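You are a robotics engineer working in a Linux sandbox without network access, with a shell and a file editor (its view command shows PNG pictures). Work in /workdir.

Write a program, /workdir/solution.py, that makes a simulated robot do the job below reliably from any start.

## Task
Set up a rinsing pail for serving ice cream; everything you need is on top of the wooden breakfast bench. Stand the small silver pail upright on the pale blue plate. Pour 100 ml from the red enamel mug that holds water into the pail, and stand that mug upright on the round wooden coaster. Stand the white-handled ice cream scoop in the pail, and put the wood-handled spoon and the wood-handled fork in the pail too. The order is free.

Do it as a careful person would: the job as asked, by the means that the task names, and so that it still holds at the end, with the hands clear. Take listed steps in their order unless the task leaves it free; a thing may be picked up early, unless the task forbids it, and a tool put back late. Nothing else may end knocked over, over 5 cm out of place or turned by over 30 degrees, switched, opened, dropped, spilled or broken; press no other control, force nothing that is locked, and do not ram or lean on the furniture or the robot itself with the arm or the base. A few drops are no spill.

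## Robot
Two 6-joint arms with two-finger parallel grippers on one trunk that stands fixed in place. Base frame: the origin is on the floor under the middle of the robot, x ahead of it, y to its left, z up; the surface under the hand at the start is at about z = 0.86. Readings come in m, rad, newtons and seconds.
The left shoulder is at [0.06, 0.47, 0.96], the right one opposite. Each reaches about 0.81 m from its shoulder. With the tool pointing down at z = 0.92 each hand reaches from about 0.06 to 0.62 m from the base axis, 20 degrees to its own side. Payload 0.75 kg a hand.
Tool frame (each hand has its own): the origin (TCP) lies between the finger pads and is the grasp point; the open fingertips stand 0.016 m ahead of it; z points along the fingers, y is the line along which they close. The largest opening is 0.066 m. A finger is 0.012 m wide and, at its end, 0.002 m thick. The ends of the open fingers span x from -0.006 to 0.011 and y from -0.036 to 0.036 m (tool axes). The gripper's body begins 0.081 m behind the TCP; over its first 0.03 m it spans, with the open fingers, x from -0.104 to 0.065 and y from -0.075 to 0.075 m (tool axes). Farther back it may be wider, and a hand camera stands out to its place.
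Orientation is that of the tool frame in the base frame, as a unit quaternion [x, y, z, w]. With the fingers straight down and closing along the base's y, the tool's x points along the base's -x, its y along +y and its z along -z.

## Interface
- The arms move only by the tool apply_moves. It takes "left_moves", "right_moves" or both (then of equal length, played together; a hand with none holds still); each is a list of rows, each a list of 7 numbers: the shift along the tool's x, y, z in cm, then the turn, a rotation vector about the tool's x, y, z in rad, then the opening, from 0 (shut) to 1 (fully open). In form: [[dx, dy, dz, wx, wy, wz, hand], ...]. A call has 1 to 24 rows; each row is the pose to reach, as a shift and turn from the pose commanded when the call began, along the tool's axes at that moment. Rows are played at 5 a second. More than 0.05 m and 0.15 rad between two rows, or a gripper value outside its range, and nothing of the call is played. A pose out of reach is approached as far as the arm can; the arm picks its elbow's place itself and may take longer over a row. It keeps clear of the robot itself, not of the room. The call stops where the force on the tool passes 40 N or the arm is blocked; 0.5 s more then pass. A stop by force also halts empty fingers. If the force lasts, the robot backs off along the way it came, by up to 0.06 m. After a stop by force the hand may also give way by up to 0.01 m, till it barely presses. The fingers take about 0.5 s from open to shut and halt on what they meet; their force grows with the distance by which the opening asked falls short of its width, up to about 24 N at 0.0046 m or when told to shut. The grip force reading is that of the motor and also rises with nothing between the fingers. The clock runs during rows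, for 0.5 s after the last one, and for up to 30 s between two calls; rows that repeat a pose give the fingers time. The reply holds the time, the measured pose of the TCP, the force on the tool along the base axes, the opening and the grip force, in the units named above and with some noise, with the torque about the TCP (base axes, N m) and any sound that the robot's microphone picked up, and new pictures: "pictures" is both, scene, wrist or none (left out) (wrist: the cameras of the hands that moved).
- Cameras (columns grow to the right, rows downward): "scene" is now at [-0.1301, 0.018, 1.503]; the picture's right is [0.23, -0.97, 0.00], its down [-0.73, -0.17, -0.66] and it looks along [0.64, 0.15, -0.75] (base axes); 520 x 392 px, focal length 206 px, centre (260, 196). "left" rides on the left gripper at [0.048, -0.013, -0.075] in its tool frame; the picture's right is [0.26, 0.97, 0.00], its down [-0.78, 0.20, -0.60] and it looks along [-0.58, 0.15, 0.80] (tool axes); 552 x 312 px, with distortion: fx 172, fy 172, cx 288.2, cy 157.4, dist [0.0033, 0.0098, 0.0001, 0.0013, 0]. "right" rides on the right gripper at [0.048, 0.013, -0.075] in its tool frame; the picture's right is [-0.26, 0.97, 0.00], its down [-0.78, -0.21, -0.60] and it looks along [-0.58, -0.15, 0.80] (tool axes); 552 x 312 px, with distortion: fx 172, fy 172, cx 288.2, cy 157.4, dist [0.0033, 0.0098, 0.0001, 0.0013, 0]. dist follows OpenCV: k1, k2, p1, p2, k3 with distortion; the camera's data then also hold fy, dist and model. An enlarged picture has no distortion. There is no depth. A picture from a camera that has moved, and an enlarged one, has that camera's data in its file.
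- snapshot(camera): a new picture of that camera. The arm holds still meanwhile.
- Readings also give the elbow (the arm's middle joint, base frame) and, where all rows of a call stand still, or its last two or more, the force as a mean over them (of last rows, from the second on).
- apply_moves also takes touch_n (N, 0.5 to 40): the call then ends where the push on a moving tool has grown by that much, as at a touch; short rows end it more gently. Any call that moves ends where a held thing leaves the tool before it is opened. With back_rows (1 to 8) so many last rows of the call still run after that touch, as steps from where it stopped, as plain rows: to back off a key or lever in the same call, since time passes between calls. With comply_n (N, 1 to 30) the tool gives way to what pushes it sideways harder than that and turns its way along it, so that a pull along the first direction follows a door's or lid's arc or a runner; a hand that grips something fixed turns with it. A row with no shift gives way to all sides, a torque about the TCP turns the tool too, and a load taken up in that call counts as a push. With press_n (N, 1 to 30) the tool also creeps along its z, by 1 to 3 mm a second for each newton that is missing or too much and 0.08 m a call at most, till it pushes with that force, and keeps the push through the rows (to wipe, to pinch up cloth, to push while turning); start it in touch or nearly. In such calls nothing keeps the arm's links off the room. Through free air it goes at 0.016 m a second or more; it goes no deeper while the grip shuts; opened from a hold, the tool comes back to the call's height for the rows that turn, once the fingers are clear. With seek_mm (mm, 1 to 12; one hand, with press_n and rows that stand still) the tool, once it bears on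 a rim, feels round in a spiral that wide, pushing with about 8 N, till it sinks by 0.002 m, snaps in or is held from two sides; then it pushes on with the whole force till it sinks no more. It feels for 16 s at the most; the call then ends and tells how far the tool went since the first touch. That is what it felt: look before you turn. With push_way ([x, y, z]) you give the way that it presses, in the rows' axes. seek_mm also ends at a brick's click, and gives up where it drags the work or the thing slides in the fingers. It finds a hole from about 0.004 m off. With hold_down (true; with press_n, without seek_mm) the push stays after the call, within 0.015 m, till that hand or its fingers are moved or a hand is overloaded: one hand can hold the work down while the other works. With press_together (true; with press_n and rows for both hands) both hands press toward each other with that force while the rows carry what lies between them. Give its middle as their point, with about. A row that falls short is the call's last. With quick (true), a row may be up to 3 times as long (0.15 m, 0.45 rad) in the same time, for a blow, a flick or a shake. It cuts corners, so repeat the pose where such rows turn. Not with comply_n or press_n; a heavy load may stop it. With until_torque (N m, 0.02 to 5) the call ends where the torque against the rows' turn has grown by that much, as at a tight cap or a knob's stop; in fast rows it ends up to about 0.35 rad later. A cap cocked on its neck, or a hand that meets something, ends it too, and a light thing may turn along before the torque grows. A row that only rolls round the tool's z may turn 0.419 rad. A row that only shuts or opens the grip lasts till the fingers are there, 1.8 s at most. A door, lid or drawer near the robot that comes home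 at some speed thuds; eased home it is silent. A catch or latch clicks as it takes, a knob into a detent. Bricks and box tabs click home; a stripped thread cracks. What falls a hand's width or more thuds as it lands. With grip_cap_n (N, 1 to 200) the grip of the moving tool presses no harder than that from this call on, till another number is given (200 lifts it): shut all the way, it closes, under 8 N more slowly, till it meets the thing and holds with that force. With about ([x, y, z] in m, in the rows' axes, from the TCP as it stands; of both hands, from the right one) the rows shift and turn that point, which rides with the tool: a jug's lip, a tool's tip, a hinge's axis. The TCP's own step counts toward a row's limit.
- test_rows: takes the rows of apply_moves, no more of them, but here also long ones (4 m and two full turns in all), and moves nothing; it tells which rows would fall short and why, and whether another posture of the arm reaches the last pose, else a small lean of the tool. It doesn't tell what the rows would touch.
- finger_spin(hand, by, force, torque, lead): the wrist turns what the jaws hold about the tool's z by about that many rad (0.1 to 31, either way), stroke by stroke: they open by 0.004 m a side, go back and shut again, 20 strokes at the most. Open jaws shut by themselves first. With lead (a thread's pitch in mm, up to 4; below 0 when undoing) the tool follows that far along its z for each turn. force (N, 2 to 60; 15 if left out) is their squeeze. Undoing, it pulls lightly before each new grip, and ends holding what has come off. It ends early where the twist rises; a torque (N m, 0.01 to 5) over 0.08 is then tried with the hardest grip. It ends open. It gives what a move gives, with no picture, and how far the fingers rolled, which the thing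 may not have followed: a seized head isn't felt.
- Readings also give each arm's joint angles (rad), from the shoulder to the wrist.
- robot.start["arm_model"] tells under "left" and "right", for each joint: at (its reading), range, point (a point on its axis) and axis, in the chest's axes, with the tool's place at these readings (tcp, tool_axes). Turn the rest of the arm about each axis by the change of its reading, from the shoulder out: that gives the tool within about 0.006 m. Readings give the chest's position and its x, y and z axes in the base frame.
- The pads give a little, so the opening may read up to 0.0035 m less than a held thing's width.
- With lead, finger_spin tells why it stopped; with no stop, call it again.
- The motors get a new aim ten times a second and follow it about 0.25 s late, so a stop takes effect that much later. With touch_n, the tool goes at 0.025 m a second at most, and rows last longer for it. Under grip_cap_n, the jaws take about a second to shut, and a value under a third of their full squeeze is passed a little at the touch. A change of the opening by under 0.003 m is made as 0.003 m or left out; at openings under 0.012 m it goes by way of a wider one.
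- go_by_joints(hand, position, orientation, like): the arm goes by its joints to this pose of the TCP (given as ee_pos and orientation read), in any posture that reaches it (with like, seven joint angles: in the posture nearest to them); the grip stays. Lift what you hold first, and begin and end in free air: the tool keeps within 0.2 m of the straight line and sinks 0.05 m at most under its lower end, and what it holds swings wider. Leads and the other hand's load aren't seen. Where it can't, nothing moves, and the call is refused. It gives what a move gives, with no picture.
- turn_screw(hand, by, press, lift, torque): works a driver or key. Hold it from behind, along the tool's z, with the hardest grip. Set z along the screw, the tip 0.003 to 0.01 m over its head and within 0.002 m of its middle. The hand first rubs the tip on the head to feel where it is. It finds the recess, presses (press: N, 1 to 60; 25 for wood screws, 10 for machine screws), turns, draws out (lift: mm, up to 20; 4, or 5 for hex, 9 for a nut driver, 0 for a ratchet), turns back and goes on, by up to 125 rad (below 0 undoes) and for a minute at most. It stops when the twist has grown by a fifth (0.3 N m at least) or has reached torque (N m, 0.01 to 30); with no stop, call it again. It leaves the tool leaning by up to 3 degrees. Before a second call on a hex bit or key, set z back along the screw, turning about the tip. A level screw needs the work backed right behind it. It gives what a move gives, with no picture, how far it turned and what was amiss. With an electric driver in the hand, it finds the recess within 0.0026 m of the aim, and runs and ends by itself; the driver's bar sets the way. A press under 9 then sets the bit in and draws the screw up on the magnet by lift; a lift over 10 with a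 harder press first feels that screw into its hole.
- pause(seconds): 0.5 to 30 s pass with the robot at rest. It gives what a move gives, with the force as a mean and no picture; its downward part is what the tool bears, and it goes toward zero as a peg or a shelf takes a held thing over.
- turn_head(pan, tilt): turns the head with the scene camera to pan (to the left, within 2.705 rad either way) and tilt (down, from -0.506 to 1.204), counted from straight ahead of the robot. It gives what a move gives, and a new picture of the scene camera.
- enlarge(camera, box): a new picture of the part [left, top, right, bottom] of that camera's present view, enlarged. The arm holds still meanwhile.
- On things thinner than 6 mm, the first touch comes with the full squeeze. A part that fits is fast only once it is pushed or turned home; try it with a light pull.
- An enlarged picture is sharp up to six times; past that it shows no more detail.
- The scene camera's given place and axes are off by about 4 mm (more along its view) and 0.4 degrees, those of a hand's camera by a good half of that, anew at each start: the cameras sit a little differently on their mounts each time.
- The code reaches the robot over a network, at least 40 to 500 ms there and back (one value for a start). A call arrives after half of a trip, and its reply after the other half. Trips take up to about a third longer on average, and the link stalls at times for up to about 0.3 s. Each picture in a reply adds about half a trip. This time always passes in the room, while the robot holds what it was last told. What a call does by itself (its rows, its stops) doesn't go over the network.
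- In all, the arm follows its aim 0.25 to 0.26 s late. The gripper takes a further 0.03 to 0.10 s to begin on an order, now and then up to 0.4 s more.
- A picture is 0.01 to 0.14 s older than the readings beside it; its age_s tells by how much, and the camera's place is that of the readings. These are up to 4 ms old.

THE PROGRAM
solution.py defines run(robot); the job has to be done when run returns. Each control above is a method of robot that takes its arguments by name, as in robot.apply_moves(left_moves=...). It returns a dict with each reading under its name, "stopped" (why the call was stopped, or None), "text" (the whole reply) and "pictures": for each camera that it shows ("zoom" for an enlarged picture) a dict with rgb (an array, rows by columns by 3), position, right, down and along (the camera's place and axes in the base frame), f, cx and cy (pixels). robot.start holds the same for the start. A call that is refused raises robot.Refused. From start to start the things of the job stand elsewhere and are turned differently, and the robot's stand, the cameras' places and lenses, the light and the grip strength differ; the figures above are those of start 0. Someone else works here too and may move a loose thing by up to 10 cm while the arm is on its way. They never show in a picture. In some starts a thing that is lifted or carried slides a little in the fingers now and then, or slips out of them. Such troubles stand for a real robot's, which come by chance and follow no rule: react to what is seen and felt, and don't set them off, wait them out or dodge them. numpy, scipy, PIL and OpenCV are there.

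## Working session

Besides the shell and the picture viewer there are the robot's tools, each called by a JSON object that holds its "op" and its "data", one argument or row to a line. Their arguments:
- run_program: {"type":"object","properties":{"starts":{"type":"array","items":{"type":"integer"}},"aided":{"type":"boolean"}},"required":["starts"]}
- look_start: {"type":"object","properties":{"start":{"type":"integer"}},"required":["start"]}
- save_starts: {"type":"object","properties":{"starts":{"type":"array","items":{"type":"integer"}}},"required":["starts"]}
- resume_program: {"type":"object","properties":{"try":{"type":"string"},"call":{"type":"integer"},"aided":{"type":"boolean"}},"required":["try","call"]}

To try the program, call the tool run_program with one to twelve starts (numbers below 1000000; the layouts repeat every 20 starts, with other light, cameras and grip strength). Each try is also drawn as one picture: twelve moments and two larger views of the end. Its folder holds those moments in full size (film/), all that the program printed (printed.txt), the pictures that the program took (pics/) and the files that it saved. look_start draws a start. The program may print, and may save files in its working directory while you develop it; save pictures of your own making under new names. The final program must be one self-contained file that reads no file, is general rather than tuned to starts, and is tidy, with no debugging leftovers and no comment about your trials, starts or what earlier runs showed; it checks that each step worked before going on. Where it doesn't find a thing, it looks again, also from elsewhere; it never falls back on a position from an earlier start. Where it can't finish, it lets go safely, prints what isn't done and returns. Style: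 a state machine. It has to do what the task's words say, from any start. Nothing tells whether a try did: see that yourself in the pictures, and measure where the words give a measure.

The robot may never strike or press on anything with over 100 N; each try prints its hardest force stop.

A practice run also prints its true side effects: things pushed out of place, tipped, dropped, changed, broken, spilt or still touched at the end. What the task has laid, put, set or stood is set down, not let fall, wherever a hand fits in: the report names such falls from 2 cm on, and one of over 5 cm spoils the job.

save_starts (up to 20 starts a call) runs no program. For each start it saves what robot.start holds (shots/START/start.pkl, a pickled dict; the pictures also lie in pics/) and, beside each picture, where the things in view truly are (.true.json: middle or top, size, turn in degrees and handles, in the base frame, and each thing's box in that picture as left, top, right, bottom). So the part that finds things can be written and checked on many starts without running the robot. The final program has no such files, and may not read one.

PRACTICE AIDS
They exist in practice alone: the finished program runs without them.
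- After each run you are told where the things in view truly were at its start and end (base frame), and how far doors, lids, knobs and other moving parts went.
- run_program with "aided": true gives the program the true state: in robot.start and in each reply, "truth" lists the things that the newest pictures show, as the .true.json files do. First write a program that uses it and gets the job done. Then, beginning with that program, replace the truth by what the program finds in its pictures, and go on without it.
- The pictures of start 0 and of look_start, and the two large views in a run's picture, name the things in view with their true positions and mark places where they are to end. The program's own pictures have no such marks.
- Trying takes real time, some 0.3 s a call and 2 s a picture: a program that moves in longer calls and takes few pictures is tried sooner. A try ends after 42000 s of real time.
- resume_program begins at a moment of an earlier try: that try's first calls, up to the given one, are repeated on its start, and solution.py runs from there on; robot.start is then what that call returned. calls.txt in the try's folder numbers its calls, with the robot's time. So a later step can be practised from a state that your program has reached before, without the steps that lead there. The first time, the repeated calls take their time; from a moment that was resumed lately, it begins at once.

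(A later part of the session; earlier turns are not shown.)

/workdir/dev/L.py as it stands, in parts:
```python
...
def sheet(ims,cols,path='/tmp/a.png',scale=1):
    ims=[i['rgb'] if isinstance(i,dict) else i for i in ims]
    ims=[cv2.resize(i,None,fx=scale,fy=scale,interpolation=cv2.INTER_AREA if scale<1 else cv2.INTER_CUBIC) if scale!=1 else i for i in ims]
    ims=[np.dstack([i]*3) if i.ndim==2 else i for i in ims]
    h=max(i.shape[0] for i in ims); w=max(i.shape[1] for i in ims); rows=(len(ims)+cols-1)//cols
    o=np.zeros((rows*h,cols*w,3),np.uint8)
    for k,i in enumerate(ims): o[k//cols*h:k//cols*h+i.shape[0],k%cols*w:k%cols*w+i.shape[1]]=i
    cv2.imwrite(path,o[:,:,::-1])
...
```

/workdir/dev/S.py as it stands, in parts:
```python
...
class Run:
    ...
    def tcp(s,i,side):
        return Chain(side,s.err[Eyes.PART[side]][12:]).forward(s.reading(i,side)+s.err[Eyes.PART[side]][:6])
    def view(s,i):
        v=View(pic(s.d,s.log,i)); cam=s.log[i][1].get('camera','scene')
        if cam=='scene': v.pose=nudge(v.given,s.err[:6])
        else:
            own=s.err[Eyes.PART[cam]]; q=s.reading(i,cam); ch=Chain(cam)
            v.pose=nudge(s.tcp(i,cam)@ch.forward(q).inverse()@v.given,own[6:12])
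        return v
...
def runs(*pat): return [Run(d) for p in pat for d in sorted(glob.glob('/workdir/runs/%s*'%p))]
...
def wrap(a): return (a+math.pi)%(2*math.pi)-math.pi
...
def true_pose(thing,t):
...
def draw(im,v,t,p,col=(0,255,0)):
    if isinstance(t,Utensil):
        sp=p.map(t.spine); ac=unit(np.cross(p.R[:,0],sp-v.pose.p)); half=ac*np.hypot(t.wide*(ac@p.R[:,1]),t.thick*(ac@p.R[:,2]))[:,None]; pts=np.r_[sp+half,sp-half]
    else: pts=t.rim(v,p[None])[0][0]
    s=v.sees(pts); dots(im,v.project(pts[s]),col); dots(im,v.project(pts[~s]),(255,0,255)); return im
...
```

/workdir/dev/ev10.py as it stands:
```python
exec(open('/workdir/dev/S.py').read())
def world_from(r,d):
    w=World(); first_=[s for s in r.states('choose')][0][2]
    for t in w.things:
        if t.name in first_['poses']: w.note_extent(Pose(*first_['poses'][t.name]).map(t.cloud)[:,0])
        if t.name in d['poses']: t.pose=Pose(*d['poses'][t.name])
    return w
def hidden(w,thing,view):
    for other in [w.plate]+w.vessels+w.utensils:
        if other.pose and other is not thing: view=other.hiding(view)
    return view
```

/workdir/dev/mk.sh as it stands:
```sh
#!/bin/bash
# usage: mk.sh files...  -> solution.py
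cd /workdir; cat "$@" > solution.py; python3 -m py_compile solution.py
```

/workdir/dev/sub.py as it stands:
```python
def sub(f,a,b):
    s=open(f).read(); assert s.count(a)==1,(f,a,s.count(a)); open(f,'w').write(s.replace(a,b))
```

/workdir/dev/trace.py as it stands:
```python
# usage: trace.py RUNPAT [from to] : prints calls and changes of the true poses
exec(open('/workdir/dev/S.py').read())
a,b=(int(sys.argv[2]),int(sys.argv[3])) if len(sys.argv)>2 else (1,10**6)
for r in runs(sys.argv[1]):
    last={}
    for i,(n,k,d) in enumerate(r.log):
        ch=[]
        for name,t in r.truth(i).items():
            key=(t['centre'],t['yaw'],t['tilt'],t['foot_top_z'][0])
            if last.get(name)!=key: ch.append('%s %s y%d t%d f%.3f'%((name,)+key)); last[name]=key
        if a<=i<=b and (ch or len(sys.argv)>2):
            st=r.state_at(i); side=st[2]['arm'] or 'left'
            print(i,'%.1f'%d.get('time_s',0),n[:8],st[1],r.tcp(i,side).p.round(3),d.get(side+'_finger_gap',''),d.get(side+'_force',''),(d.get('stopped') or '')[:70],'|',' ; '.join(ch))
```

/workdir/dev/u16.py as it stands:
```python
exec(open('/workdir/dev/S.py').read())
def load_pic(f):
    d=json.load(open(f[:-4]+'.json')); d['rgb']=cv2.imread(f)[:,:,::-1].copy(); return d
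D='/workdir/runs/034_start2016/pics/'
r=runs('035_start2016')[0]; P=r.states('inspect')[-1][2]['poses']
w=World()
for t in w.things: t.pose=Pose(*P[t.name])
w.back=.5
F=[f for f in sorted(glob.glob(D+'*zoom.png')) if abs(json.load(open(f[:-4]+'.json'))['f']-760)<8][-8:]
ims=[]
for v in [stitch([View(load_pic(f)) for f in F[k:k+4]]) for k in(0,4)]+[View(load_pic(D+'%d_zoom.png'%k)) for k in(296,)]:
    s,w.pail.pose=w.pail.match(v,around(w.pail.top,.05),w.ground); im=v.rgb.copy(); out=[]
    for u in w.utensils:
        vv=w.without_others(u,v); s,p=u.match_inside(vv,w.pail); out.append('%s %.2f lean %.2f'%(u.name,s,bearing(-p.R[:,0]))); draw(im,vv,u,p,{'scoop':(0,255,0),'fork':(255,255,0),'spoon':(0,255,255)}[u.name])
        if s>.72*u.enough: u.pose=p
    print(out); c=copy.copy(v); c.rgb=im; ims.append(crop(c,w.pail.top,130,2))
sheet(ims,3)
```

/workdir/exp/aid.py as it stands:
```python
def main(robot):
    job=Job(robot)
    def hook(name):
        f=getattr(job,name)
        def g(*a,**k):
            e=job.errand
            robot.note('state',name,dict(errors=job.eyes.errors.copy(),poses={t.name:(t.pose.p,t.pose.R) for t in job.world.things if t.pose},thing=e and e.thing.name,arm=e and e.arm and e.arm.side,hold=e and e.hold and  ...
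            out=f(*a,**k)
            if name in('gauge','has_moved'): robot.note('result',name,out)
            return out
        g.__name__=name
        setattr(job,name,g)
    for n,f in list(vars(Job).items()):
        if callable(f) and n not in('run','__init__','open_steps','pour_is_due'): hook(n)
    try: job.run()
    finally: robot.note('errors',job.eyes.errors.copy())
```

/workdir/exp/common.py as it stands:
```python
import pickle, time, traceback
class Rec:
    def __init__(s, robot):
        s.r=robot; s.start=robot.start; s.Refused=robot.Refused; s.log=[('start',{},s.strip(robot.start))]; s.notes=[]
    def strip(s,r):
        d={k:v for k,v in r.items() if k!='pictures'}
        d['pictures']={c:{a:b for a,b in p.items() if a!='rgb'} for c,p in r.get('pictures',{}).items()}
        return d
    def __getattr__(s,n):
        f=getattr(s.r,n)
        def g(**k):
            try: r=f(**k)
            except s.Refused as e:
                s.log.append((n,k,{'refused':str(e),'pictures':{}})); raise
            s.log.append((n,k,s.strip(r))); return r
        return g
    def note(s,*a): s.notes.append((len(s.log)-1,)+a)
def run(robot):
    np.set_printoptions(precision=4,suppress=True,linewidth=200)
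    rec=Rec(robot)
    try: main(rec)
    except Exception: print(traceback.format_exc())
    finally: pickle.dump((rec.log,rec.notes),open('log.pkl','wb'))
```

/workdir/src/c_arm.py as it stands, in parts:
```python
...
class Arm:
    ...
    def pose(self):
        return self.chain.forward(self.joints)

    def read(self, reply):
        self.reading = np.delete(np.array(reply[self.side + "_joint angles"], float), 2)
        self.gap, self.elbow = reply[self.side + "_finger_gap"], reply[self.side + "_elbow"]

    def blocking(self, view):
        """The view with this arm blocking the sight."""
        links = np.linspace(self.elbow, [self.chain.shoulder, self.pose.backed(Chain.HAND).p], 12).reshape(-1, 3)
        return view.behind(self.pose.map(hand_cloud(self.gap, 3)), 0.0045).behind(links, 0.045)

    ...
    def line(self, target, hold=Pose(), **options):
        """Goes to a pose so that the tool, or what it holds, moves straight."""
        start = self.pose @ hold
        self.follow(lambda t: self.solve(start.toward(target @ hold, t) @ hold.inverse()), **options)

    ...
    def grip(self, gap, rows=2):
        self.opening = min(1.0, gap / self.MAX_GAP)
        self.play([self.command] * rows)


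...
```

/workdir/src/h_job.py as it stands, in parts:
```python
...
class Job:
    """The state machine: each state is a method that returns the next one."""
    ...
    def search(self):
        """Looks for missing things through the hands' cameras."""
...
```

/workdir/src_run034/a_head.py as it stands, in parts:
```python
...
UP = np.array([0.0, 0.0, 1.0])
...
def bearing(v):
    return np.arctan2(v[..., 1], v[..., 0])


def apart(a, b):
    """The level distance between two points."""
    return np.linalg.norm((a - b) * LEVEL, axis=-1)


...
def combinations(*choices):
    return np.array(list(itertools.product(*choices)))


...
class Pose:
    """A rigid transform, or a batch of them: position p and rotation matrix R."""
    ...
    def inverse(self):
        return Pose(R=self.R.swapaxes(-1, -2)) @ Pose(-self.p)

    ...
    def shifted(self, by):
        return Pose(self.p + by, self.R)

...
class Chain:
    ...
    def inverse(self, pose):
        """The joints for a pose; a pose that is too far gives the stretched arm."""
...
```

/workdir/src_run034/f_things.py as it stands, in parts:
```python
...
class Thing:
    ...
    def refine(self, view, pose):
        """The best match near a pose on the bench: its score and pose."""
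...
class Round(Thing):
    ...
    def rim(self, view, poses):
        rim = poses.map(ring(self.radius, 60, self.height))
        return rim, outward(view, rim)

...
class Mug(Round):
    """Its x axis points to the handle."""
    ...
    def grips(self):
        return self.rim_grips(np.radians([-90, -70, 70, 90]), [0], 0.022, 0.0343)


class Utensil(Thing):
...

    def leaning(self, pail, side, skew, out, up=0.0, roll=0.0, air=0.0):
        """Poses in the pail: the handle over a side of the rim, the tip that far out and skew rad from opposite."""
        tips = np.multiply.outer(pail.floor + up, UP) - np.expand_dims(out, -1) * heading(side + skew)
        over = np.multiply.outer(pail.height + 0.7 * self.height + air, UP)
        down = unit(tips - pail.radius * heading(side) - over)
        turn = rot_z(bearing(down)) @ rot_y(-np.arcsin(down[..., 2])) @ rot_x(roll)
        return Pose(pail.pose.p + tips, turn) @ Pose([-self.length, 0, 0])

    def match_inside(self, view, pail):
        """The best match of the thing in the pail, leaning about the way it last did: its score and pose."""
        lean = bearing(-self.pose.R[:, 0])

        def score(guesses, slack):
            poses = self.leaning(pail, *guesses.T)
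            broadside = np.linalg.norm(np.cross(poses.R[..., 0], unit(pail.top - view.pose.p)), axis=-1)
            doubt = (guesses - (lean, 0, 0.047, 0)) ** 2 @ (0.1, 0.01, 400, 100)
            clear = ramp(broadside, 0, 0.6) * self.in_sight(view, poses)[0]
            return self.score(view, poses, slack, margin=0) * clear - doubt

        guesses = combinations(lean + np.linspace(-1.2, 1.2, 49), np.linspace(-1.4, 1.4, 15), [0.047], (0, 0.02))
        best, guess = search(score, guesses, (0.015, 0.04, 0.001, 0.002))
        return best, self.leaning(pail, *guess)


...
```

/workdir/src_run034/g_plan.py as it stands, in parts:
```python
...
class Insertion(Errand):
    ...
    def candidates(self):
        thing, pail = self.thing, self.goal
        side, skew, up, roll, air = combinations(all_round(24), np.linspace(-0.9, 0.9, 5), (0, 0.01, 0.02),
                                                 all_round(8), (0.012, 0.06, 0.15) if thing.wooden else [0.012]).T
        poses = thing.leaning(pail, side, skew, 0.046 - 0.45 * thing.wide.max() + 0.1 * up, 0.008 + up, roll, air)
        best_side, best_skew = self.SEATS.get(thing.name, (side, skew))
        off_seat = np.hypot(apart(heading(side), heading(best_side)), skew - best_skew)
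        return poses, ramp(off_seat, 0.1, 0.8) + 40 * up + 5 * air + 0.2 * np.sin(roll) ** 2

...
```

```bash
cd /workdir && python3 - <<'E'
exec(open('dev/sub.py').read())
f='src/f_things.py'
sub(f,'''(lean, 0, 0.047, 0)) ** 2 @ (0.1, 0.01, 400, 100)''','''(lean, 0, 0.047, 0, 0)) ** 2 @ (0.05, 0.01, 400, 100, 10)''')
sub(f,'''        guesses = combinations(lean + np.linspace(-1.2, 1.2, 49), np.linspace(-1.4, 1.4, 15), [0.047], (0, 0.02))
        best, guess = search(score, guesses, (0.015, 0.04, 0.001, 0.002))
''','''        sides, skews = lean + np.linspace(-1.2, 1.2, 49), np.linspace(-1.4, 1.4, 15)
        guesses = combinations(sides, skews, [0.047], (0, 0.02), (0, 0.04))
        best, guess = search(score, guesses, (0.015, 0.04, 0.001, 0.002, 0.003))
''')
sub(f,"def leaning(self, pail, side, skew, out, up=0.0, roll=0.0, air=0.0):","def leaning(self, pail, side, skew, out, up, air, roll=0.0):")
sub('src/g_plan.py',"0.008 + up, roll, air)","0.008 + up, air, roll)")
E
grep -n "leaning(" src/*.py; python3 dev/u16.py; grep "0.37 0.37" /tmp/e?.txt
```

```text
src/f_things.py:273:    def leaning(self, pail, side, skew, out, up, air, roll=0.0):
src/f_things.py:286:            poses = self.leaning(pail, *guesses.T)
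src/f_things.py:295:        return best, self.leaning(pail, *guess)
src/g_plan.py:142:        poses = thing.leaning(pail, side, skew, 0.046 - 0.45 * thing.wide.max() + 0.1 * up, 0.008 + up, air, roll)
['scoop 0.63 lean 1.26', 'fork 0.59 lean -1.95', 'spoon 0.28 lean -2.03']
['scoop 0.64 lean 1.30', 'fork 0.64 lean -1.98', 'spoon 0.22 lean -2.19']
['scoop 0.51 lean 1.17', 'fork 0.54 lean -2.10', 'spoon 0.31 lean -2.91']
/tmp/e1.txt:031_start1125 scene spoon False 0.37 0.37 0.37
```

```bash
cd /workdir && python3 - <<'E'
exec(open('dev/sub.py').read())
sub('src/f_things.py','''        """Poses in the pail: the handle over a side of the rim, the tip that far out and skew rad from opposite."""''','''        """Poses in the pail: the handle over a side of the rim, the tip that far out and skew rad from opposite.

        up raises the tip off the floor, and air the handle off the rim.
        """''')
E
cat > solution.py <<'E'
def run(robot):
    s=robot.start
    print({k:s[k] for k in s if k.startswith('left') or k=='stopped'})
    for cam in('scene','left'):
        r=robot.snapshot(camera=cam)
        print([t for t in r['truth'] if 'camping' in t['name']])
E
grep -H "left the tool\|losing" runs/*/printed.txt | sed 's/printed.txt:Setback in//; s/runs.//; s/; the comm.*//; s/stopped in //; s/: the held thing//' | cut -c1-90
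```

```text
017_start1/printed.txt:setback in carry pail 67 row 10 (left hand) left the tool
018_start4/printed.txt:setback in carry scoop 162 row 1 (left hand) left the tool
020_start19/ carry: row 9 (left hand) left the tool
024_start31/ take: row 5 (right hand) left the tool
024_start42/ take: row 5 (right hand) left the tool
025_start31/ carry: row 14 (right hand) left the tool
026_start20/ carry: the left hand is losing its hold
026_start20/ carry: the left hand is losing its hold
026_start20/ carry: the right hand is losing its hold
026_start20/ carry: the right hand is losing its hold
026_start21/ carry: the left hand is losing its hold
026_start21/ carry: the left hand is losing its hold
026_start21/ carry: the right hand is losing its hold
026_start21/ carry: the right hand is losing its hold
026_start23/ carry: the right hand is losing its hold
026_start23/ carry: the left hand is losing its hold
026_start23/ carry: row 6 (left hand) left the tool
026_start23/ take: row 5 (left hand) left the tool
026_start23/ carry: the right hand is losing its hold
026_start23/ carry: the right hand is losing its hold
026_start30/ carry: the left hand is losing its hold
026_start30/ carry: the left hand is losing its hold
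026_start30/ carry: the right hand is losing its hold
026_start30/ carry: the right hand is losing its hold
027_start21/ carry: the left hand is losing its hold
027_start21/ carry: the left hand is losing its hold
027_start21/ carry: the right hand is losing its hold
027_start21/ carry: the right hand is losing its hold
027_start23/ carry: the right hand is losing its hold
027_start23/ carry: the left hand is losing its hold
027_start23/ carry: the right hand is losing its hold
027_start23/ carry: the right hand is losing its hold
027_start25/ carry: the left hand is losing its hold
027_start25/ carry: row 5 (left hand) left the tool
027_start25/ carry: the left hand is losing its hold
027_start25/ carry: the right hand is losing its hold
027_start25/ carry: the right hand is losing its hold
028_start1012/ take: row 5 (right hand) left the tool
028_start1013/ take: row 5 (left hand) left the tool
028_start1013/ take: row 5 (right hand) left the tool
030_start1116/ carry: row 5 (right hand) left the tool
031_start1116/ take: row 5 (left hand) left the tool
031_start1130/ take: row 5 (right hand) left the tool
033_start2002/ take: row 5 (left hand) left the tool
033_start2003/ take: row 5 (left hand) left the tool
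033_start2006/ take: the left hand is losing its hold
033_start2006/ put_back: row 1 (left hand) left the tool
033_start2006/ take: row 5 (right hand) left the tool
033_start2006/ take: row 5 (right hand) left the tool
033_start2006/ take: row 5 (right hand) left the tool
033_start2006/ carry: row 6 (right hand) left the tool
033_start2008/ take: row 5 (right hand) left the tool
034_start2010/ pour: row 7 (left hand) left the tool
```

{"op": "resume_program", "data": {
  "try": "034_start2010",
  "call": 111,
  "aided": true
}}

```text
start 2010: the program ran to its end; ended at 205 s after 2 calls; force stops 0; side effects: camp mug is still touched; picture: runs/036_start2010/film.png
truly, at the start (base frame, m): ice pail middle [0.38, -0.03, 0.91], turned 90.0 degrees; dessert plate middle [0.34, 0.15, 0.866], turned 90.0 degrees; enamel camping mug middle [0.373, 0.321, 0.897], turned -94.0 degrees; birch coaster middle [0.39, 0.503, 0.864], turned -84.0 degrees; ice cream scoop middle [0.286, 0.413, 0.873], turned 87.0 degrees; wood-handled spoon middle [0.243, -0.103, 0.864], turned 58.0 degrees; wood-handled fork middle [0.295, -0.185, 0.864], turned -101.0 degrees; enamel water jug middle [0.523, -0.43, 0.945], turned -150.0 degrees; halved orange middle [0.508, 0.295, 0.892], turned -150.0 degrees; halved orange middle [0.508, 0.205, 0.892], turned 170.0 degrees; walnut middle [0.488, 0.432, 0.881], turned 130.0 degrees; walnut middle [0.518, 0.416, 0.881], turned -20.0 degrees; batter jug middle [0.533, -0.668, 0.92], turned -110.0 degrees; walnut middle [0.516, 0.451, 0.881], turned 80.0 degrees; small cutting board middle [0.55, 0.25, 0.867], turned 90.0 degrees; walnut middle [0.549, 0.433, 0.881], turned -170.0 degrees
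truly, at the end (base frame, m): ice pail middle [0.334, 0.142, 0.923], turned 68.0 degrees; dessert plate middle [0.34, 0.15, 0.866], turned 90.0 degrees; enamel camping mug middle [0.373, 0.326, 0.926], turned -101.0 degrees; birch coaster middle [0.39, 0.503, 0.864], turned -84.0 degrees; ice cream scoop middle [0.286, 0.413, 0.873], turned 87.0 degrees; wood-handled spoon middle [0.243, -0.103, 0.864], turned 58.0 degrees; wood-handled fork middle [0.295, -0.185, 0.864], turned -101.0 degrees; halved orange middle [0.508, 0.295, 0.892], turned -150.0 degrees; walnut middle [0.488, 0.432, 0.881], turned 130.0 degrees; halved orange middle [0.508, 0.205, 0.892], turned 170.0 degrees; small cutting board middle [0.55, 0.25, 0.867], turned 90.0 degrees; halved orange middle [0.593, 0.295, 0.892], turned 130.0 degrees; nut dish middle [0.535, 0.46, 0.872], turned 90.0 degrees; halved orange middle [0.593, 0.205, 0.892], turned 90.0 degrees; stoneware mug middle [0.511, 0.025, 0.905], turned -120.0 degrees; breakfast bench second top drawer middle [0.501, 0.281, 0.646], slid to 0.0 (shut 0.0, open 0.71)
truly, parts that move: coffee brewer switch turns from 0 (shut) to 50 (open) degrees: -0 at the start, -0 to -0 on the way, -0 at the end; breakfast bench second top drawer slides from 0 (shut) to 710 (open) mm: 0 at the start, 0 to 0 on the way, 0 at the end
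{'stopped': None, 'left_ee_pos': [0.4077, 0.3266, 0.9582], 'left_orientation': [0.856, 0.517, 0.004, -0.012], 'left_force': [-0.6, 0.6, -12.6], 'left_torque': [-0.21, -0.34, 0.05], 'left_finger_gap': 0.0057, 'left_gripper_force': 32.8, 'left_joint angles': [0.401, 0.115, 0.0, 1.772, -0.023, 1.269, -1.649], 'left_elbow': [0.1461, 0.433, 1.2509], "left joints allow a turn about the tool's z of": [1.396, -4.712]}
[{'name': 'enamel camping mug', 'centre': [0.373, 0.326, 0.926], 'size': [0.111, 0.072, 0.075], 'yaw': -101.0, 'tilt': 0, 'foot_top_z': [0.888, 0.964], 'handles': [[0.364, 0.278, 0.929]]}]
[{'name': 'enamel camping mug', 'centre': [0.373, 0.326, 0.926], 'size': [0.111, 0.072, 0.075], 'yaw': -101.0, 'tilt': 0, 'foot_top_z': [0.888, 0.964], 'handles': [[0.364, 0.278, 0.929]]}]
```

```bash
cd /workdir && dev/mk.sh src/*.py exp/common.py exp/aid.py; cat > dev/mg.py <<'E'
exec(open('/workdir/dev/ev10.py').read())
m=Mug()
for r in runs(*sys.argv[1:]):
    for j,_,d in r.states('take'):
        if d['thing']!='mug': continue
        side=d['arm']; r.err=d['errors']; t0,t1=r.truth_at(j)['mug'],r.truth_at(j+3)['mug']; e=Pose(*d['poses']['mug']); tp=true_pose(m,t0)
        h=e.inverse()@r.tcp(j,side); h1=true_pose(m,t1).shifted(e.p-tp.p).inverse()@r.tcp(j+3,side)
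        G=[r.log[i][2].get(side+'_finger_gap') for i in range(j+2,j+8)]
        print(r.name[:3],r.name[-4:],'side %4.0f'%np.degrees(bearing(h.p)),'yaw turn %3.0f tilt %d'%(np.degrees(wrap(np.radians(t1['yaw']-t0['yaw']))),t1['tilt']),'est-true',(1e3*(e.p-tp.p)).round(1)[:2],'depth %.0f'%(1e3*(.075+.016-h1.p[2])),'g',r.log[j+3][2][side+'_gripper_force'],G)
E
python3 dev/mg.py 028 029 030 031 032 035; python3 dev/trace.py 035_start2010 75 112 | cut -c1-200
```

```text
028 1008 side  -89 yaw turn   0 tilt 1 est-true [-0.6  0.6] depth 22 g 24.0 [0.0034, 0.0034, 0.0034, 0.0034, 0.0034, None]
028 1011 side  -91 yaw turn   0 tilt 0 est-true [1.8 4.3] depth 25 g 30.5 [0.0034, 0.0034, 0.0034, 0.0034, 0.0034, None]
028 1012 side  -70 yaw turn  -8 tilt 2 est-true [1.9 8.8] depth 24 g 33.6 [0.0036, 0.0036, 0.0036, 0.0036, 0.0036, 0.0036]
028 1013 side   71 yaw turn   4 tilt 0 est-true [-3.1  1.7] depth 21 g 27.0 [0.0057, 0.0057, 0.0057, 0.0057, 0.0057, None]
028 1014 side   70 yaw turn   8 tilt 1 est-true [2.4 0.4] depth 23 g 20.7 [0.0053, 0.0053, 0.0053, 0.0053, 0.0053, None]
028 1015 side  -92 yaw turn   0 tilt 1 est-true [-5.6  6.6] depth 22 g 32.4 [0.0033, 0.0033, 0.0033, 0.0033, 0.0033, None]
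029 1100 side   70 yaw turn  -5 tilt 0 est-true [-3.3  3.6] depth 22 g 29.3 [0.0054, 0.0054, 0.0054, 0.0054, 0.0054, 0.0054]
029 1101 side   88 yaw turn   4 tilt 0 est-true [ 9.4 -6.3] depth 25 g 22.3 [0.0044, 0.0044, 0.0044, 0.0044, 0.0044, None]
029 1102 side  -90 yaw turn  -3 tilt 1 est-true [ 1.  -1.2] depth 22 g 21.3 [0.0035, 0.0035, 0.0035, 0.0035, 0.0035, None]
029 1103 side  -89 yaw turn   0 tilt 0 est-true [0.7 4.6] depth 23 g 33.0 [0.0034, 0.0034, 0.0034, 0.0034, 0.0034, None]
029 1104 side   91 yaw turn  -6 tilt 1 est-true [ 4.5 -1.8] depth 21 g 22.7 [0.0034, 0.0034, 0.0034, 0.0034, 0.0034, None]
029 1105 side   89 yaw turn   0 tilt 1 est-true [ 2.9 -0.1] depth 23 g 32.8 [0.0044, 0.0044, 0.0044, 0.0044, 0.0044, None]
029 1106 side   71 yaw turn   6 tilt 2 est-true [-0.3 -1.6] depth 21 g 32.7 [0.0053, 0.0053, 0.0053, 0.0053, 0.0053, None]
029 1107 side   70 yaw turn  -8 tilt 1 est-true [1.1 0.8] depth 23 g 33.0 [0.0055, 0.0055, 0.0055, 0.0055, 0.0055, None]
029 1107 side  -92 yaw turn  -3 tilt 0 est-true [-0.1  0.5] depth 22 g 32.7 [0.0032, 0.0032, 0.0032, 0.0032, 0.0032, None]
030 1100 side   71 yaw turn  -5 tilt 1 est-true [-3.1  3.3] depth 23 g 30.0 [0.0054, 0.0058, 0.0058, 0.0058, 0.0058, 0.0058]
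030 1101 side   87 yaw turn   3 tilt 0 est-true [ 8.9 -6. ] depth 24 g 21.7 [0.0048, 0.0048, 0.0048, 0.0048, 0.0048, None]
030 1106 side   69 yaw turn  11 tilt 2 est-true [-0.9 -1.9] depth 20 g 33.6 [0.0043, 0.0043, 0.0043, 0.0043, 0.0043, None]
030 1109 side  -90 yaw turn  -1 tilt 0 est-true [1.1 0.7] depth 22 g 32.8 [0.0032, 0.0032, 0.0032, 0.0032, 0.0032, None]
030 1116 side  -70 yaw turn   1 tilt 0 est-true [9.1 0.3] depth 25 g 27.3 [0.0051, 0.0051, 0.0048, 0.0048, 0.0048, None]
030 1118 side  -89 yaw turn   0 tilt 0 est-true [ 4.7 -1.5] depth 22 g 20.1 [0.0036, 0.0036, 0.0036, 0.0036, 0.0036, None]
031 1100 side   68 yaw turn  -2 tilt 0 est-true [-2.2  3.8] depth 22 g 29.6 [0.0054, 0.0054, 0.0054, 0.0054, 0.0054, 0.0054]
031 1116 side  -70 yaw turn   4 tilt 0 est-true [9.4 0.9] depth 24 g 26.8 [0.0057, 0.0057, 0.0057, 0.0057, 0.0057, None]
031 1121 side   70 yaw turn   7 tilt 2 est-true [ 9.2 -5.1] depth 24 g 24.8 [0.0053, 0.0051, 0.0051, 0.0051, 0.0051, 0.0051]
031 1122 side  -90 yaw turn  -3 tilt 1 est-true [ 0.9 -0.8] depth 23 g 29.4 [0.0035, 0.0035, 0.0035, 0.0035, 0.0035, None]
031 1123 side  -88 yaw turn   0 tilt 0 est-true [1.  4.6] depth 24 g 33.0 [0.0032, 0.0032, 0.0032, 0.0032, 0.0032, None]
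031 1124 side   89 yaw turn  -6 tilt 1 est-true [ 4.1 -0.7] depth 22 g 21.9 [0.0035, 0.0035, 0.0035, 0.0035, 0.0035, None]
031 1125 side   91 yaw turn  -1 tilt 0 est-true [2.4 1. ] depth 22 g 20.3 [0.0035, 0.0035, 0.0035, 0.0035, 0.0035, None]
031 1127 side  -90 yaw turn   1 tilt 0 est-true [-0.1  0.2] depth 21 g 31.9 [0.0044, 0.0044, 0.0044, 0.0034, 0.0034, None]
031 1130 side   70 yaw turn   5 tilt 1 est-true [3.3 0.2] depth 23 g 32.7 [0.0053, 0.0053, 0.0053, 0.0053, 0.0053, None]
031 1137 side   70 yaw turn   6 tilt 1 est-true [-1.2  1.8] depth 23 g 32.4 [0.0054, 0.0054, 0.0054, 0.0054, 0.0054, None]
032 rt67 side  -89 yaw turn  -2 tilt 1 est-true [-0.2  0.1] depth 22 g 30.5 [0.004, 0.004, 0.004, 0.004, 0.004, 0.004]
032 rt77 side   90 yaw turn   3 tilt 1 est-true [-0.6  1. ] depth 22 g 22.9 [0.0035, 0.0035, 0.0035, 0.0035, 0.0035, None]
032 rt77 side   71 yaw turn   4 tilt 1 est-true [-1.3  0.9] depth 22 g 22.4 [0.0055, 0.0055, 0.0055, 0.0055, 0.0055, 0.0055]
035 2006 side   70 yaw turn  11 tilt 3 est-true [-0.6 -2. ] depth 22 g 20.6 [0.0039, 0.0039, 0.0039, 0.0039, 0.0039, None]
035 2006 side   89 yaw turn   0 tilt 0 est-true [ 0.1 -4.1] depth 20 g 20.6 [0.0051, 0.0051, 0.0051, 0.0051, 0.0051, 0.0051]
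035 2010 side   70 yaw turn   5 tilt 1 est-true [ 3.4 -0.6] depth 21 g 33.1 [0.0051, 0.0051, 0.0051, 0.0051, 0.0051, None]
035 2016 side  -69 yaw turn   1 tilt 0 est-true [10.4  0.6] depth 23 g 30.0 [0.0057, 0.0057, 0.0057, 0.0057, 0.0057, None]
75 143.0 apply_mo let_go [0.311 0.202 0.959] 0.0127 [-3.0, 2.3, 1.7]  | pail [0.334, 0.142, 0.923] y67 t0 f0.873
76 144.3 apply_mo let_go [0.311 0.202 0.959] 0.0356 [0.5, -0.3, 4.0]  | 
77 146.4 apply_mo let_go [0.32  0.216 1.006] 0.0356 [-1.1, -1.0, -9.9]  | 
78 150.0 apply_mo travel [0.391 0.534 1.101] 0.0356 [-0.5, -0.6, -9.3]  | 
79 153.6 apply_mo travel [0.146 0.734 1.2  ] 0.0356 [1.6, 1.3, -5.9]  | 
80 154.6 go_by_jo travel [0.121 0.741 1.198] 0.0356 [-0.1, -4.1, -1.1]  | 
81 0.0 enlarge inspect [0.121 0.741 1.198]    | 
82 0.0 enlarge inspect [0.121 0.741 1.198]    | 
83 0.0 enlarge inspect [0.121 0.741 1.198]    | 
84 0.0 enlarge inspect [0.121 0.741 1.198]    | 
85 0.0 enlarge measure [0.121 0.741 1.198]    | 
86 165.1 apply_mo travel [0.41  0.324 0.993] 0.0297 [-0.8, 1.1, 4.0]  | 
87 166.3 pause travel [0.409 0.324 0.993] 0.0297 [1.4, 1.5, 4.3]  | 
88 0.0 snapshot travel [0.409 0.324 0.993]    | 
89 168.0 pause confirm [0.409 0.324 0.993] 0.0297 [-0.4, 0.2, 4.1]  | 
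90 0.0 snapshot confirm [0.409 0.324 0.993]    | 
91 169.6 apply_mo let_go [0.409 0.324 0.993] 0.0297 [1.2, -0.2, 4.7]  | 
92 171.8 apply_mo let_go [0.41  0.325 1.045] 0.0297 [-0.4, -0.3, -9.1]  | 
93 177.0 apply_mo travel [0.147 0.735 1.2  ] 0.0297 [1.2, -0.3, -10.6]  | 
94 178.0 go_by_jo travel [0.121 0.742 1.2  ] 0.0297 [0.6, 2.3, 9.8]  | 
95 0.0 enlarge inspect [0.121 0.742 1.2  ]    | 
96 0.0 enlarge inspect [0.121 0.742 1.2  ]    | 
97 0.0 enlarge inspect [0.121 0.742 1.2  ]    | 
98 0.0 enlarge inspect [0.121 0.742 1.2  ]    | 
99 0.0 enlarge measure [0.121 0.742 1.2  ]    | 
100 188.5 apply_mo travel [0.41  0.324 0.995] 0.0297 [2.0, 0.3, 7.1]  | 
101 189.8 pause travel [0.41  0.323 0.995] 0.0297 [3.0, 0.2, 7.1]  | 
102 0.0 snapshot travel [0.41  0.323 0.995]    | 
103 191.4 pause confirm [0.41  0.323 0.995] 0.0297 [2.8, 0.0, 7.8]  | 
104 0.0 snapshot confirm [0.41  0.323 0.995]    | 
105 193.7 apply_mo confirm [0.409 0.325 0.97 ] 0.0297 [1.5, -1.1, 6.1]  | 
106 194.9 pause confirm [0.409 0.325 0.97 ] 0.0297 [1.8, -1.5, 6.2]  | 
107 0.0 snapshot confirm [0.409 0.325 0.97 ]    | 
108 197.8 apply_mo confirm [0.41  0.324 0.93 ] 0.0297 [2.9, -1.4, 6.2]  | 
109 199.2 apply_mo take [0.409 0.325 0.929] 0.0127 [3.6, -1.3, 5.8]  | 
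110 200.7 apply_mo take [0.409 0.325 0.929] 0.0051 [-0.5, 0.6, 4.1]  | mug [0.373, 0.318, 0.898] y-88 t1 f0.860
111 202.5 apply_mo take [0.41  0.325 0.957] 0.0051 [0.0, 0.7, -11.6]  | mug [0.374, 0.318, 0.926] y-89 t1 f0.887
112 205.5 apply_mo bear [0.407 0.325 1.079] 0.0051 [-8.5, 4.8, -12.6]  | mug [0.371, 0.319, 1.047] y-90 t1 f1.009
```

```bash
cd /workdir && sed -i 's/np.radians(\[-90, -70, 70, 90\])/np.radians([-90, -60, 60, 90])/' src/f_things.py; cat > dev/cf.py <<'E'
exec(open('/workdir/dev/ev10.py').read())
ims=[]
for r in runs(*sys.argv[1:]):
    out=[]
    for j,_,d in r.states('confirm'):
        if d['thing'] not in('mug','pail'): continue
        r.err=d['errors']; w=world_from(r,d); t=getattr(w,d['thing']); v=r.arm(j+2,d['arm']).blocking(r.view(j+2)); s,p=t.refine(v,t.pose); out.append('%s %.2f %.0f'%(t.name,s,1e3*apart(p.p,t.pose.p)))
        if s<.62: ims.append(draw(v.rgb.copy(),v,t,p))
    print(r.name,out)
sheet(ims[-6:],3)
E
python3 dev/cf.py 031 032 035
```

```text
031_start1100 ['pail 0.92 3', 'pail 0.94 3', 'mug 0.87 2', 'mug 0.91 2']
031_start1116 ['pail 0.45 12', 'pail 0.85 1', 'pail 0.78 2', 'mug 0.81 3', 'mug 0.83 3']
031_start1121 ['pail 0.91 2', 'pail 0.93 2', 'mug 0.71 2', 'mug 0.73 2']
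031_start1122 ['pail 0.89 0', 'pail 0.85 5', 'mug 0.85 2', 'mug 0.90 2']
031_start1123 ['pail 0.93 0', 'pail 0.86 3', 'mug 0.85 1', 'mug 0.89 1']
031_start1124 ['pail 0.87 3', 'pail 0.81 4', 'mug 0.84 1', 'mug 0.91 1']
031_start1125 ['pail 0.86 1', 'pail 0.84 3', 'mug 0.73 2', 'mug 0.81 2']
031_start1127 ['pail 0.90 1', 'pail 0.91 2', 'mug 0.74 2', 'mug 0.76 1']
031_start1130 ['pail 0.92 1', 'pail 0.93 1', 'mug 0.74 3', 'mug 0.71 3']
031_start1137 ['pail 0.94 2', 'pail 0.95 1', 'mug 0.77 3', 'mug 0.81 3']
032_start67 ['pail 0.91 0', 'pail 0.84 8', 'mug 0.66 1', 'mug 0.66 1']
032_start77 ['pail 0.81 0', 'pail 0.75 3', 'mug 0.86 2', 'mug 0.88 2', 'mug 0.83 1', 'mug 0.87 1']
035_start2006 ['pail 0.85 1', 'pail 0.81 2', 'mug 0.84 1', 'mug 0.89 2', 'mug 0.84 2', 'mug 0.88 2']
035_start2010 ['pail 0.84 1', 'pail 0.82 9', 'mug 0.54 4', 'mug 0.52 3', 'mug 0.57 7']
035_start2016 ['pail 0.93 2', 'pail 0.83 2', 'mug 0.80 2', 'mug 0.83 3']
```

View /tmp/a.png

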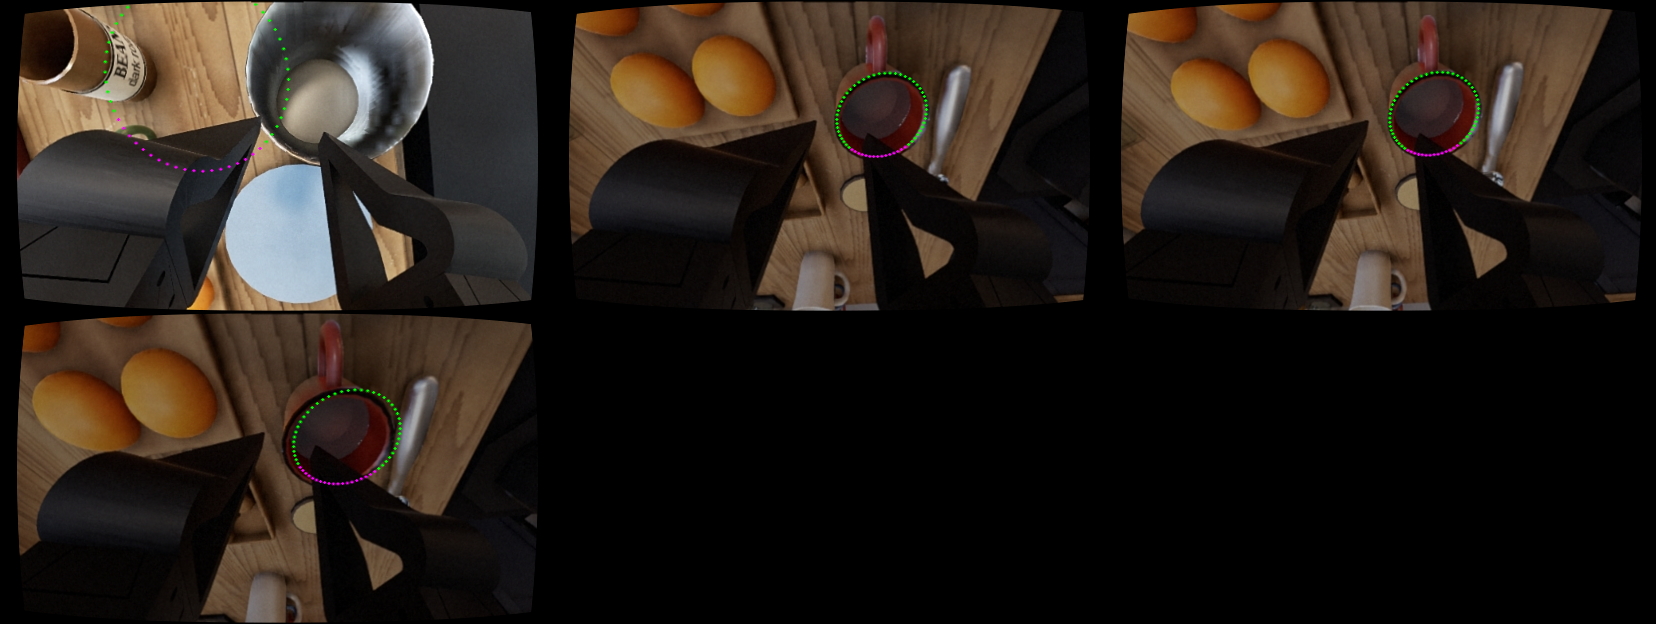

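```bash
cd /workdir && cat > exp/dropmug.py <<'E'
_pour=Job.pour; _n=[0]
def pour(self):
    _n[0]+=1
    if _n[0]==1 and abs(self.world.mug.pose.p[1]-.341)<.012 and abs(self.world.mug.pose.p[0]-.375)<.012 and abs(self.world.coaster.pose.p[1]-.503)<.015:
        arm=self.errand.arm; arm.line(arm.pose.shifted(.05*UP),speed=.07); arm.grip(.02); arm.grip(0,3)
    return _pour(self)
Job.pour=pour
E
dev/mk.sh src/*.py exp/dropmug.py exp/common.py exp/aid.py; rm -rf runs/029*/film runs/030*/film runs/031*/film
```

```text
(no output)
```

{"op": "run_program", "data": {
  "starts": [2006,2010,1121,1137,1106],
  "aided": true
}}

```text
start 2006: the program ran to its end; ended at 480 s after 260 calls; force stops 0; side effects: none; picture: runs/037_start2006/film.png
truly, at the start (base frame, m): ice pail middle [0.38, -0.03, 0.91], turned 90.0 degrees; dessert plate middle [0.34, 0.15, 0.866], turned 90.0 degrees; enamel camping mug middle [0.38, 0.348, 0.897], turned 90.0 degrees; birch coaster middle [0.366, 0.56, 0.864], turned 135.0 degrees; ice cream scoop middle [0.226, 0.415, 0.873], turned 77.0 degrees; wood-handled spoon middle [0.244, -0.21, 0.864], turned -71.0 degrees; wood-handled fork middle [0.286, -0.095, 0.864], turned 90.0 degrees; enamel water jug middle [0.523, -0.43, 0.945], turned -150.0 degrees; halved orange middle [0.508, 0.295, 0.892], turned -150.0 degrees; halved orange middle [0.508, 0.205, 0.892], turned 170.0 degrees; walnut middle [0.488, 0.432, 0.881], turned 130.0 degrees; walnut middle [0.518, 0.416, 0.881], turned -20.0 degrees; batter jug middle [0.533, -0.668, 0.92], turned -110.0 degrees; walnut middle [0.516, 0.451, 0.881], turned 80.0 degrees; small cutting board middle [0.55, 0.25, 0.867], turned 90.0 degrees; walnut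 middle [0.549, 0.433, 0.881], turned -170.0 degrees
truly, at the end (base frame, m): ice pail middle [0.335, 0.145, 0.923], turned 66.0 degrees; dessert plate middle [0.34, 0.15, 0.866], turned 90.0 degrees; enamel camping mug middle [0.369, 0.579, 0.906], turned 70.0 degrees; birch coaster middle [0.366, 0.56, 0.864], turned 135.0 degrees; ice cream scoop middle [0.35, 0.163, 0.949], turned -97.0 degrees; wood-handled spoon middle [0.33, 0.134, 0.948], turned 83.0 degrees; wood-handled fork middle [0.335, 0.123, 0.944], turned 9.0 degrees
truly, parts that move: coffee mill crank turns from 0 (shut) to 360 (open) degrees: 0 at the start, 0 to 0 on the way, 0 at the end; breakfast bench third top drawer slides from 0 (shut) to 710 (open) mm: 0 at the start, 0 to 0 on the way, 0 at the end; waffle iron switch turns from 0 (shut) to 50 (open) degrees: -0 at the start, -0 to -0 on the way, -0 at the end
Setback in approach: the fork has been moved
The rinsing pail is set up, with about 100 ml of water.

start 2010: the program ran to its end; ended at 535 s after 276 calls; force stops 0; side effects: spilled 28 ml or g; something was spilt; picture: runs/037_start2010/film.png
truly, at the start (base frame, m): ice pail middle [0.38, -0.03, 0.91], turned 90.0 degrees; dessert plate middle [0.34, 0.15, 0.866], turned 90.0 degrees; enamel camping mug middle [0.373, 0.321, 0.897], turned -94.0 degrees; birch coaster middle [0.39, 0.503, 0.864], turned -84.0 degrees; ice cream scoop middle [0.286, 0.413, 0.873], turned 87.0 degrees; wood-handled spoon middle [0.243, -0.103, 0.864], turned 58.0 degrees; wood-handled fork middle [0.295, -0.185, 0.864], turned -101.0 degrees; enamel water jug middle [0.523, -0.43, 0.945], turned -150.0 degrees; halved orange middle [0.508,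 0.295, 0.892], turned -150.0 degrees; halved orange middle [0.508, 0.205, 0.892], turned 170.0 degrees; walnut middle [0.488, 0.432, 0.881], turned 130.0 degrees; walnut middle [0.518, 0.416, 0.881], turned -20.0 degrees; batter jug middle [0.533, -0.668, 0.92], turned -110.0 degrees; walnut middle [0.516, 0.451, 0.881], turned 80.0 degrees; small cutting board middle [0.55, 0.25, 0.867], turned 90.0 degrees; walnut middle [0.549, 0.433, 0.881], turned -170.0 degrees
truly, at the end (base frame, m): ice pail middle [0.332, 0.143, 0.923], turned 67.0 degrees; dessert plate middle [0.34, 0.15, 0.866], turned 90.0 degrees; enamel camping mug middle [0.401, 0.492, 0.906], turned -37.0 degrees; birch coaster middle [0.39, 0.503, 0.864], turned -84.0 degrees; ice cream scoop middle [0.351, 0.162, 0.948], turned -100.0 degrees; wood-handled spoon middle [0.321, 0.123, 0.938], turned 48.0 degrees; wood-handled fork middle [0.341, 0.122, 0.942], turned -155.0 degrees
truly, parts that move: coffee brewer switch turns from 0 (shut) to 50 (open) degrees: -0 at the start, -0 to -0 on the way, -0 at the end; waffle iron switch turns from 0 (shut) to 50 (open) degrees: -0 at the start, -0 to -0 on the way, -0 at the end; breakfast bench third top drawer slides from 0 (shut) to 710 (open) mm: 0 at the start, 0 to 0 on the way, 0 at the end
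Setback in pour: stopped in row 6 (left hand): the held thing left the tool; the commanded pose is now the measured one
The rinsing pail is set up, with about 99 ml of water.

start 1121: the program ran to its end; ended at 635 s after 292 calls; force stops 0; side effects: none; picture: runs/037_start1121/film.png
truly, at the start (base frame, m): ice pail middle [0.43, -0.03, 0.91], turned 90.0 degrees; dessert plate middle [0.39, 0.15, 0.866], turned 90.0 degrees; enamel camping mug middle [0.432, 0.324, 0.897], turned 81.0 degrees; birch coaster middle [0.406, 0.467, 0.864], turned 92.0 degrees; ice cream scoop middle [0.277, 0.41, 0.873], turned 85.0 degrees; wood-handled spoon middle [0.305, -0.223, 0.864], turned -106.0 degrees; wood-handled fork middle [0.336, -0.095, 0.864], turned 90.0 degrees; enamel water jug middle [0.573, -0.43, 0.945], turned -150.0 degrees; halved orange middle [0.558, 0.295, 0.892], turned -150.0 degrees; halved orange middle [0.558, 0.205, 0.892], turned 170.0 degrees; walnut middle [0.538, 0.432, 0.881], turned 130.0 degrees; walnut middle [0.568, 0.416, 0.881], turned -20.0 degrees; small cutting board middle [0.6, 0.25, 0.867], turned 90.0 degrees; batter jug middle [0.583, -0.668, 0.92], turned -110.0 degrees; walnut middle [0.566, 0.451, 0.881], turned 80.0 degrees; halved orange middle [0.643, 0.295, 0.892], turned 130.0 degrees
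truly, at the end (base frame, m): ice pail middle [0.387, 0.149, 0.923], turned 120.0 degrees; dessert plate middle [0.39, 0.15, 0.866], turned 90.0 degrees; enamel camping mug middle [0.385, 0.46, 0.906], turned -163.0 degrees; birch coaster middle [0.406, 0.467, 0.864], turned 92.0 degrees; ice cream scoop middle [0.393, 0.169, 0.946], turned -103.0 degrees; wood-handled spoon middle [0.376, 0.136, 0.939], turned 66.0 degrees; wood-handled fork middle [0.377, 0.114, 0.947], turned -158.0 degrees
truly, parts that move: breakfast bench third top drawer slides from 0 (shut) to 710 (open) mm: 0 at the start, 0 to 0 on the way, 0 at the end
The rinsing pail is set up, with about 98 ml of water.

start 1137: the program ran to its end; ended at 455 s after 236 calls; force stops 0; side effects: none; picture: runs/037_start1137/film.png
truly, at the start (base frame, m): ice pail middle [0.43, 0.02, 0.91], turned 90.0 degrees; dessert plate middle [0.39, 0.2, 0.866], turned 90.0 degrees; enamel camping mug middle [0.431, 0.387, 0.897], turned 177.0 degrees; birch coaster middle [0.414, 0.542, 0.864], turned -2.0 degrees; ice cream scoop middle [0.298, 0.421, 0.873], turned 77.0 degrees; wood-handled spoon middle [0.296, -0.191, 0.864], turned -98.0 degrees; wood-handled fork middle [0.394, -0.102, 0.864], turned -89.0 degrees; enamel water jug middle [0.573, -0.38, 0.945], turned -150.0 degrees; halved orange middle [0.558, 0.345, 0.892], turned -150.0 degrees; halved orange middle [0.558, 0.255, 0.892], turned 170.0 degrees; walnut middle [0.538, 0.482, 0.881], turned 130.0 degrees; batter jug middle [0.583, -0.618, 0.92], turned -110.0 degrees; walnut middle [0.568, 0.466, 0.881], turned -20.0 degrees; walnut middle [0.566, 0.501, 0.881], turned 80.0 degrees; small cutting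 board middle [0.6, 0.3, 0.867], turned 90.0 degrees; walnut middle [0.599, 0.483, 0.881], turned -170.0 degrees
truly, at the end (base frame, m): ice pail middle [0.382, 0.192, 0.923], turned 69.0 degrees; dessert plate middle [0.39, 0.2, 0.866], turned 90.0 degrees; enamel camping mug middle [0.402, 0.526, 0.906], turned -121.0 degrees; birch coaster middle [0.414, 0.542, 0.864], turned -2.0 degrees; ice cream scoop middle [0.4, 0.212, 0.948], turned -100.0 degrees; wood-handled spoon middle [0.371, 0.182, 0.937], turned -167.0 degrees; wood-handled fork middle [0.389, 0.17, 0.942], turned -154.0 degrees
truly, parts that move: breakfast bench third top drawer slides from 0 (shut) to 710 (open) mm: 0 at the start, 0 to 0 on the way, 0 at the end
The rinsing pail is set up, with about 99 ml of water.

start 1106: the program ran to its end; ended at 469 s after 240 calls; force stops 0; side effects: none; picture: runs/037_start1106/film.png
truly, at the start (base frame, m): ice pail middle [0.38, -0.03, 0.91], turned 90.0 degrees; dessert plate middle [0.34, 0.15, 0.866], turned 90.0 degrees; enamel camping mug middle [0.38, 0.348, 0.897], turned 90.0 degrees; birch coaster middle [0.366, 0.56, 0.864], turned 135.0 degrees; ice cream scoop middle [0.226, 0.415, 0.873], turned 77.0 degrees; wood-handled spoon middle [0.244, -0.21, 0.864], turned -71.0 degrees; wood-handled fork middle [0.286, -0.095, 0.864], turned 90.0 degrees; enamel water jug middle [0.523, -0.43, 0.945], turned -150.0 degrees; halved orange middle [0.508, 0.205, 0.892], turned 170.0 degrees; halved orange middle [0.508, 0.295, 0.892], turned -150.0 degrees; batter jug middle [0.533, -0.668, 0.92], turned -110.0 degrees; stoneware mug middle [0.511, 0.025, 0.905], turned -120.0 degrees; small cutting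 board middle [0.55, 0.25, 0.867], turned 90.0 degrees; walnut middle [0.488, 0.432, 0.881], turned 130.0 degrees; ground coffee jar middle [0.52, -0.23, 0.903], turned -90.0 degrees; halved orange middle [0.593, 0.205, 0.892], turned 90.0 degrees
truly, at the end (base frame, m): ice pail middle [0.33, 0.146, 0.923], turned 66.0 degrees; dessert plate middle [0.34, 0.15, 0.866], turned 90.0 degrees; enamel camping mug middle [0.37, 0.578, 0.906], turned 70.0 degrees; birch coaster middle [0.366, 0.56, 0.864], turned 135.0 degrees; ice cream scoop middle [0.343, 0.163, 0.949], turned -99.0 degrees; wood-handled spoon middle [0.315, 0.134, 0.937], turned 178.0 degrees; wood-handled fork middle [0.329, 0.122, 0.945], turned 7.0 degrees
truly, parts that move: coffee mill crank turns from 0 (shut) to 360 (open) degrees: 0 at the start, 0 to 0 on the way, 0 at the end; breakfast bench third top drawer slides from 0 (shut) to 710 (open) mm: 0 at the start, 0 to 0 on the way, 0 at the end
The rinsing pail is set up, with about 101 ml of water.
```

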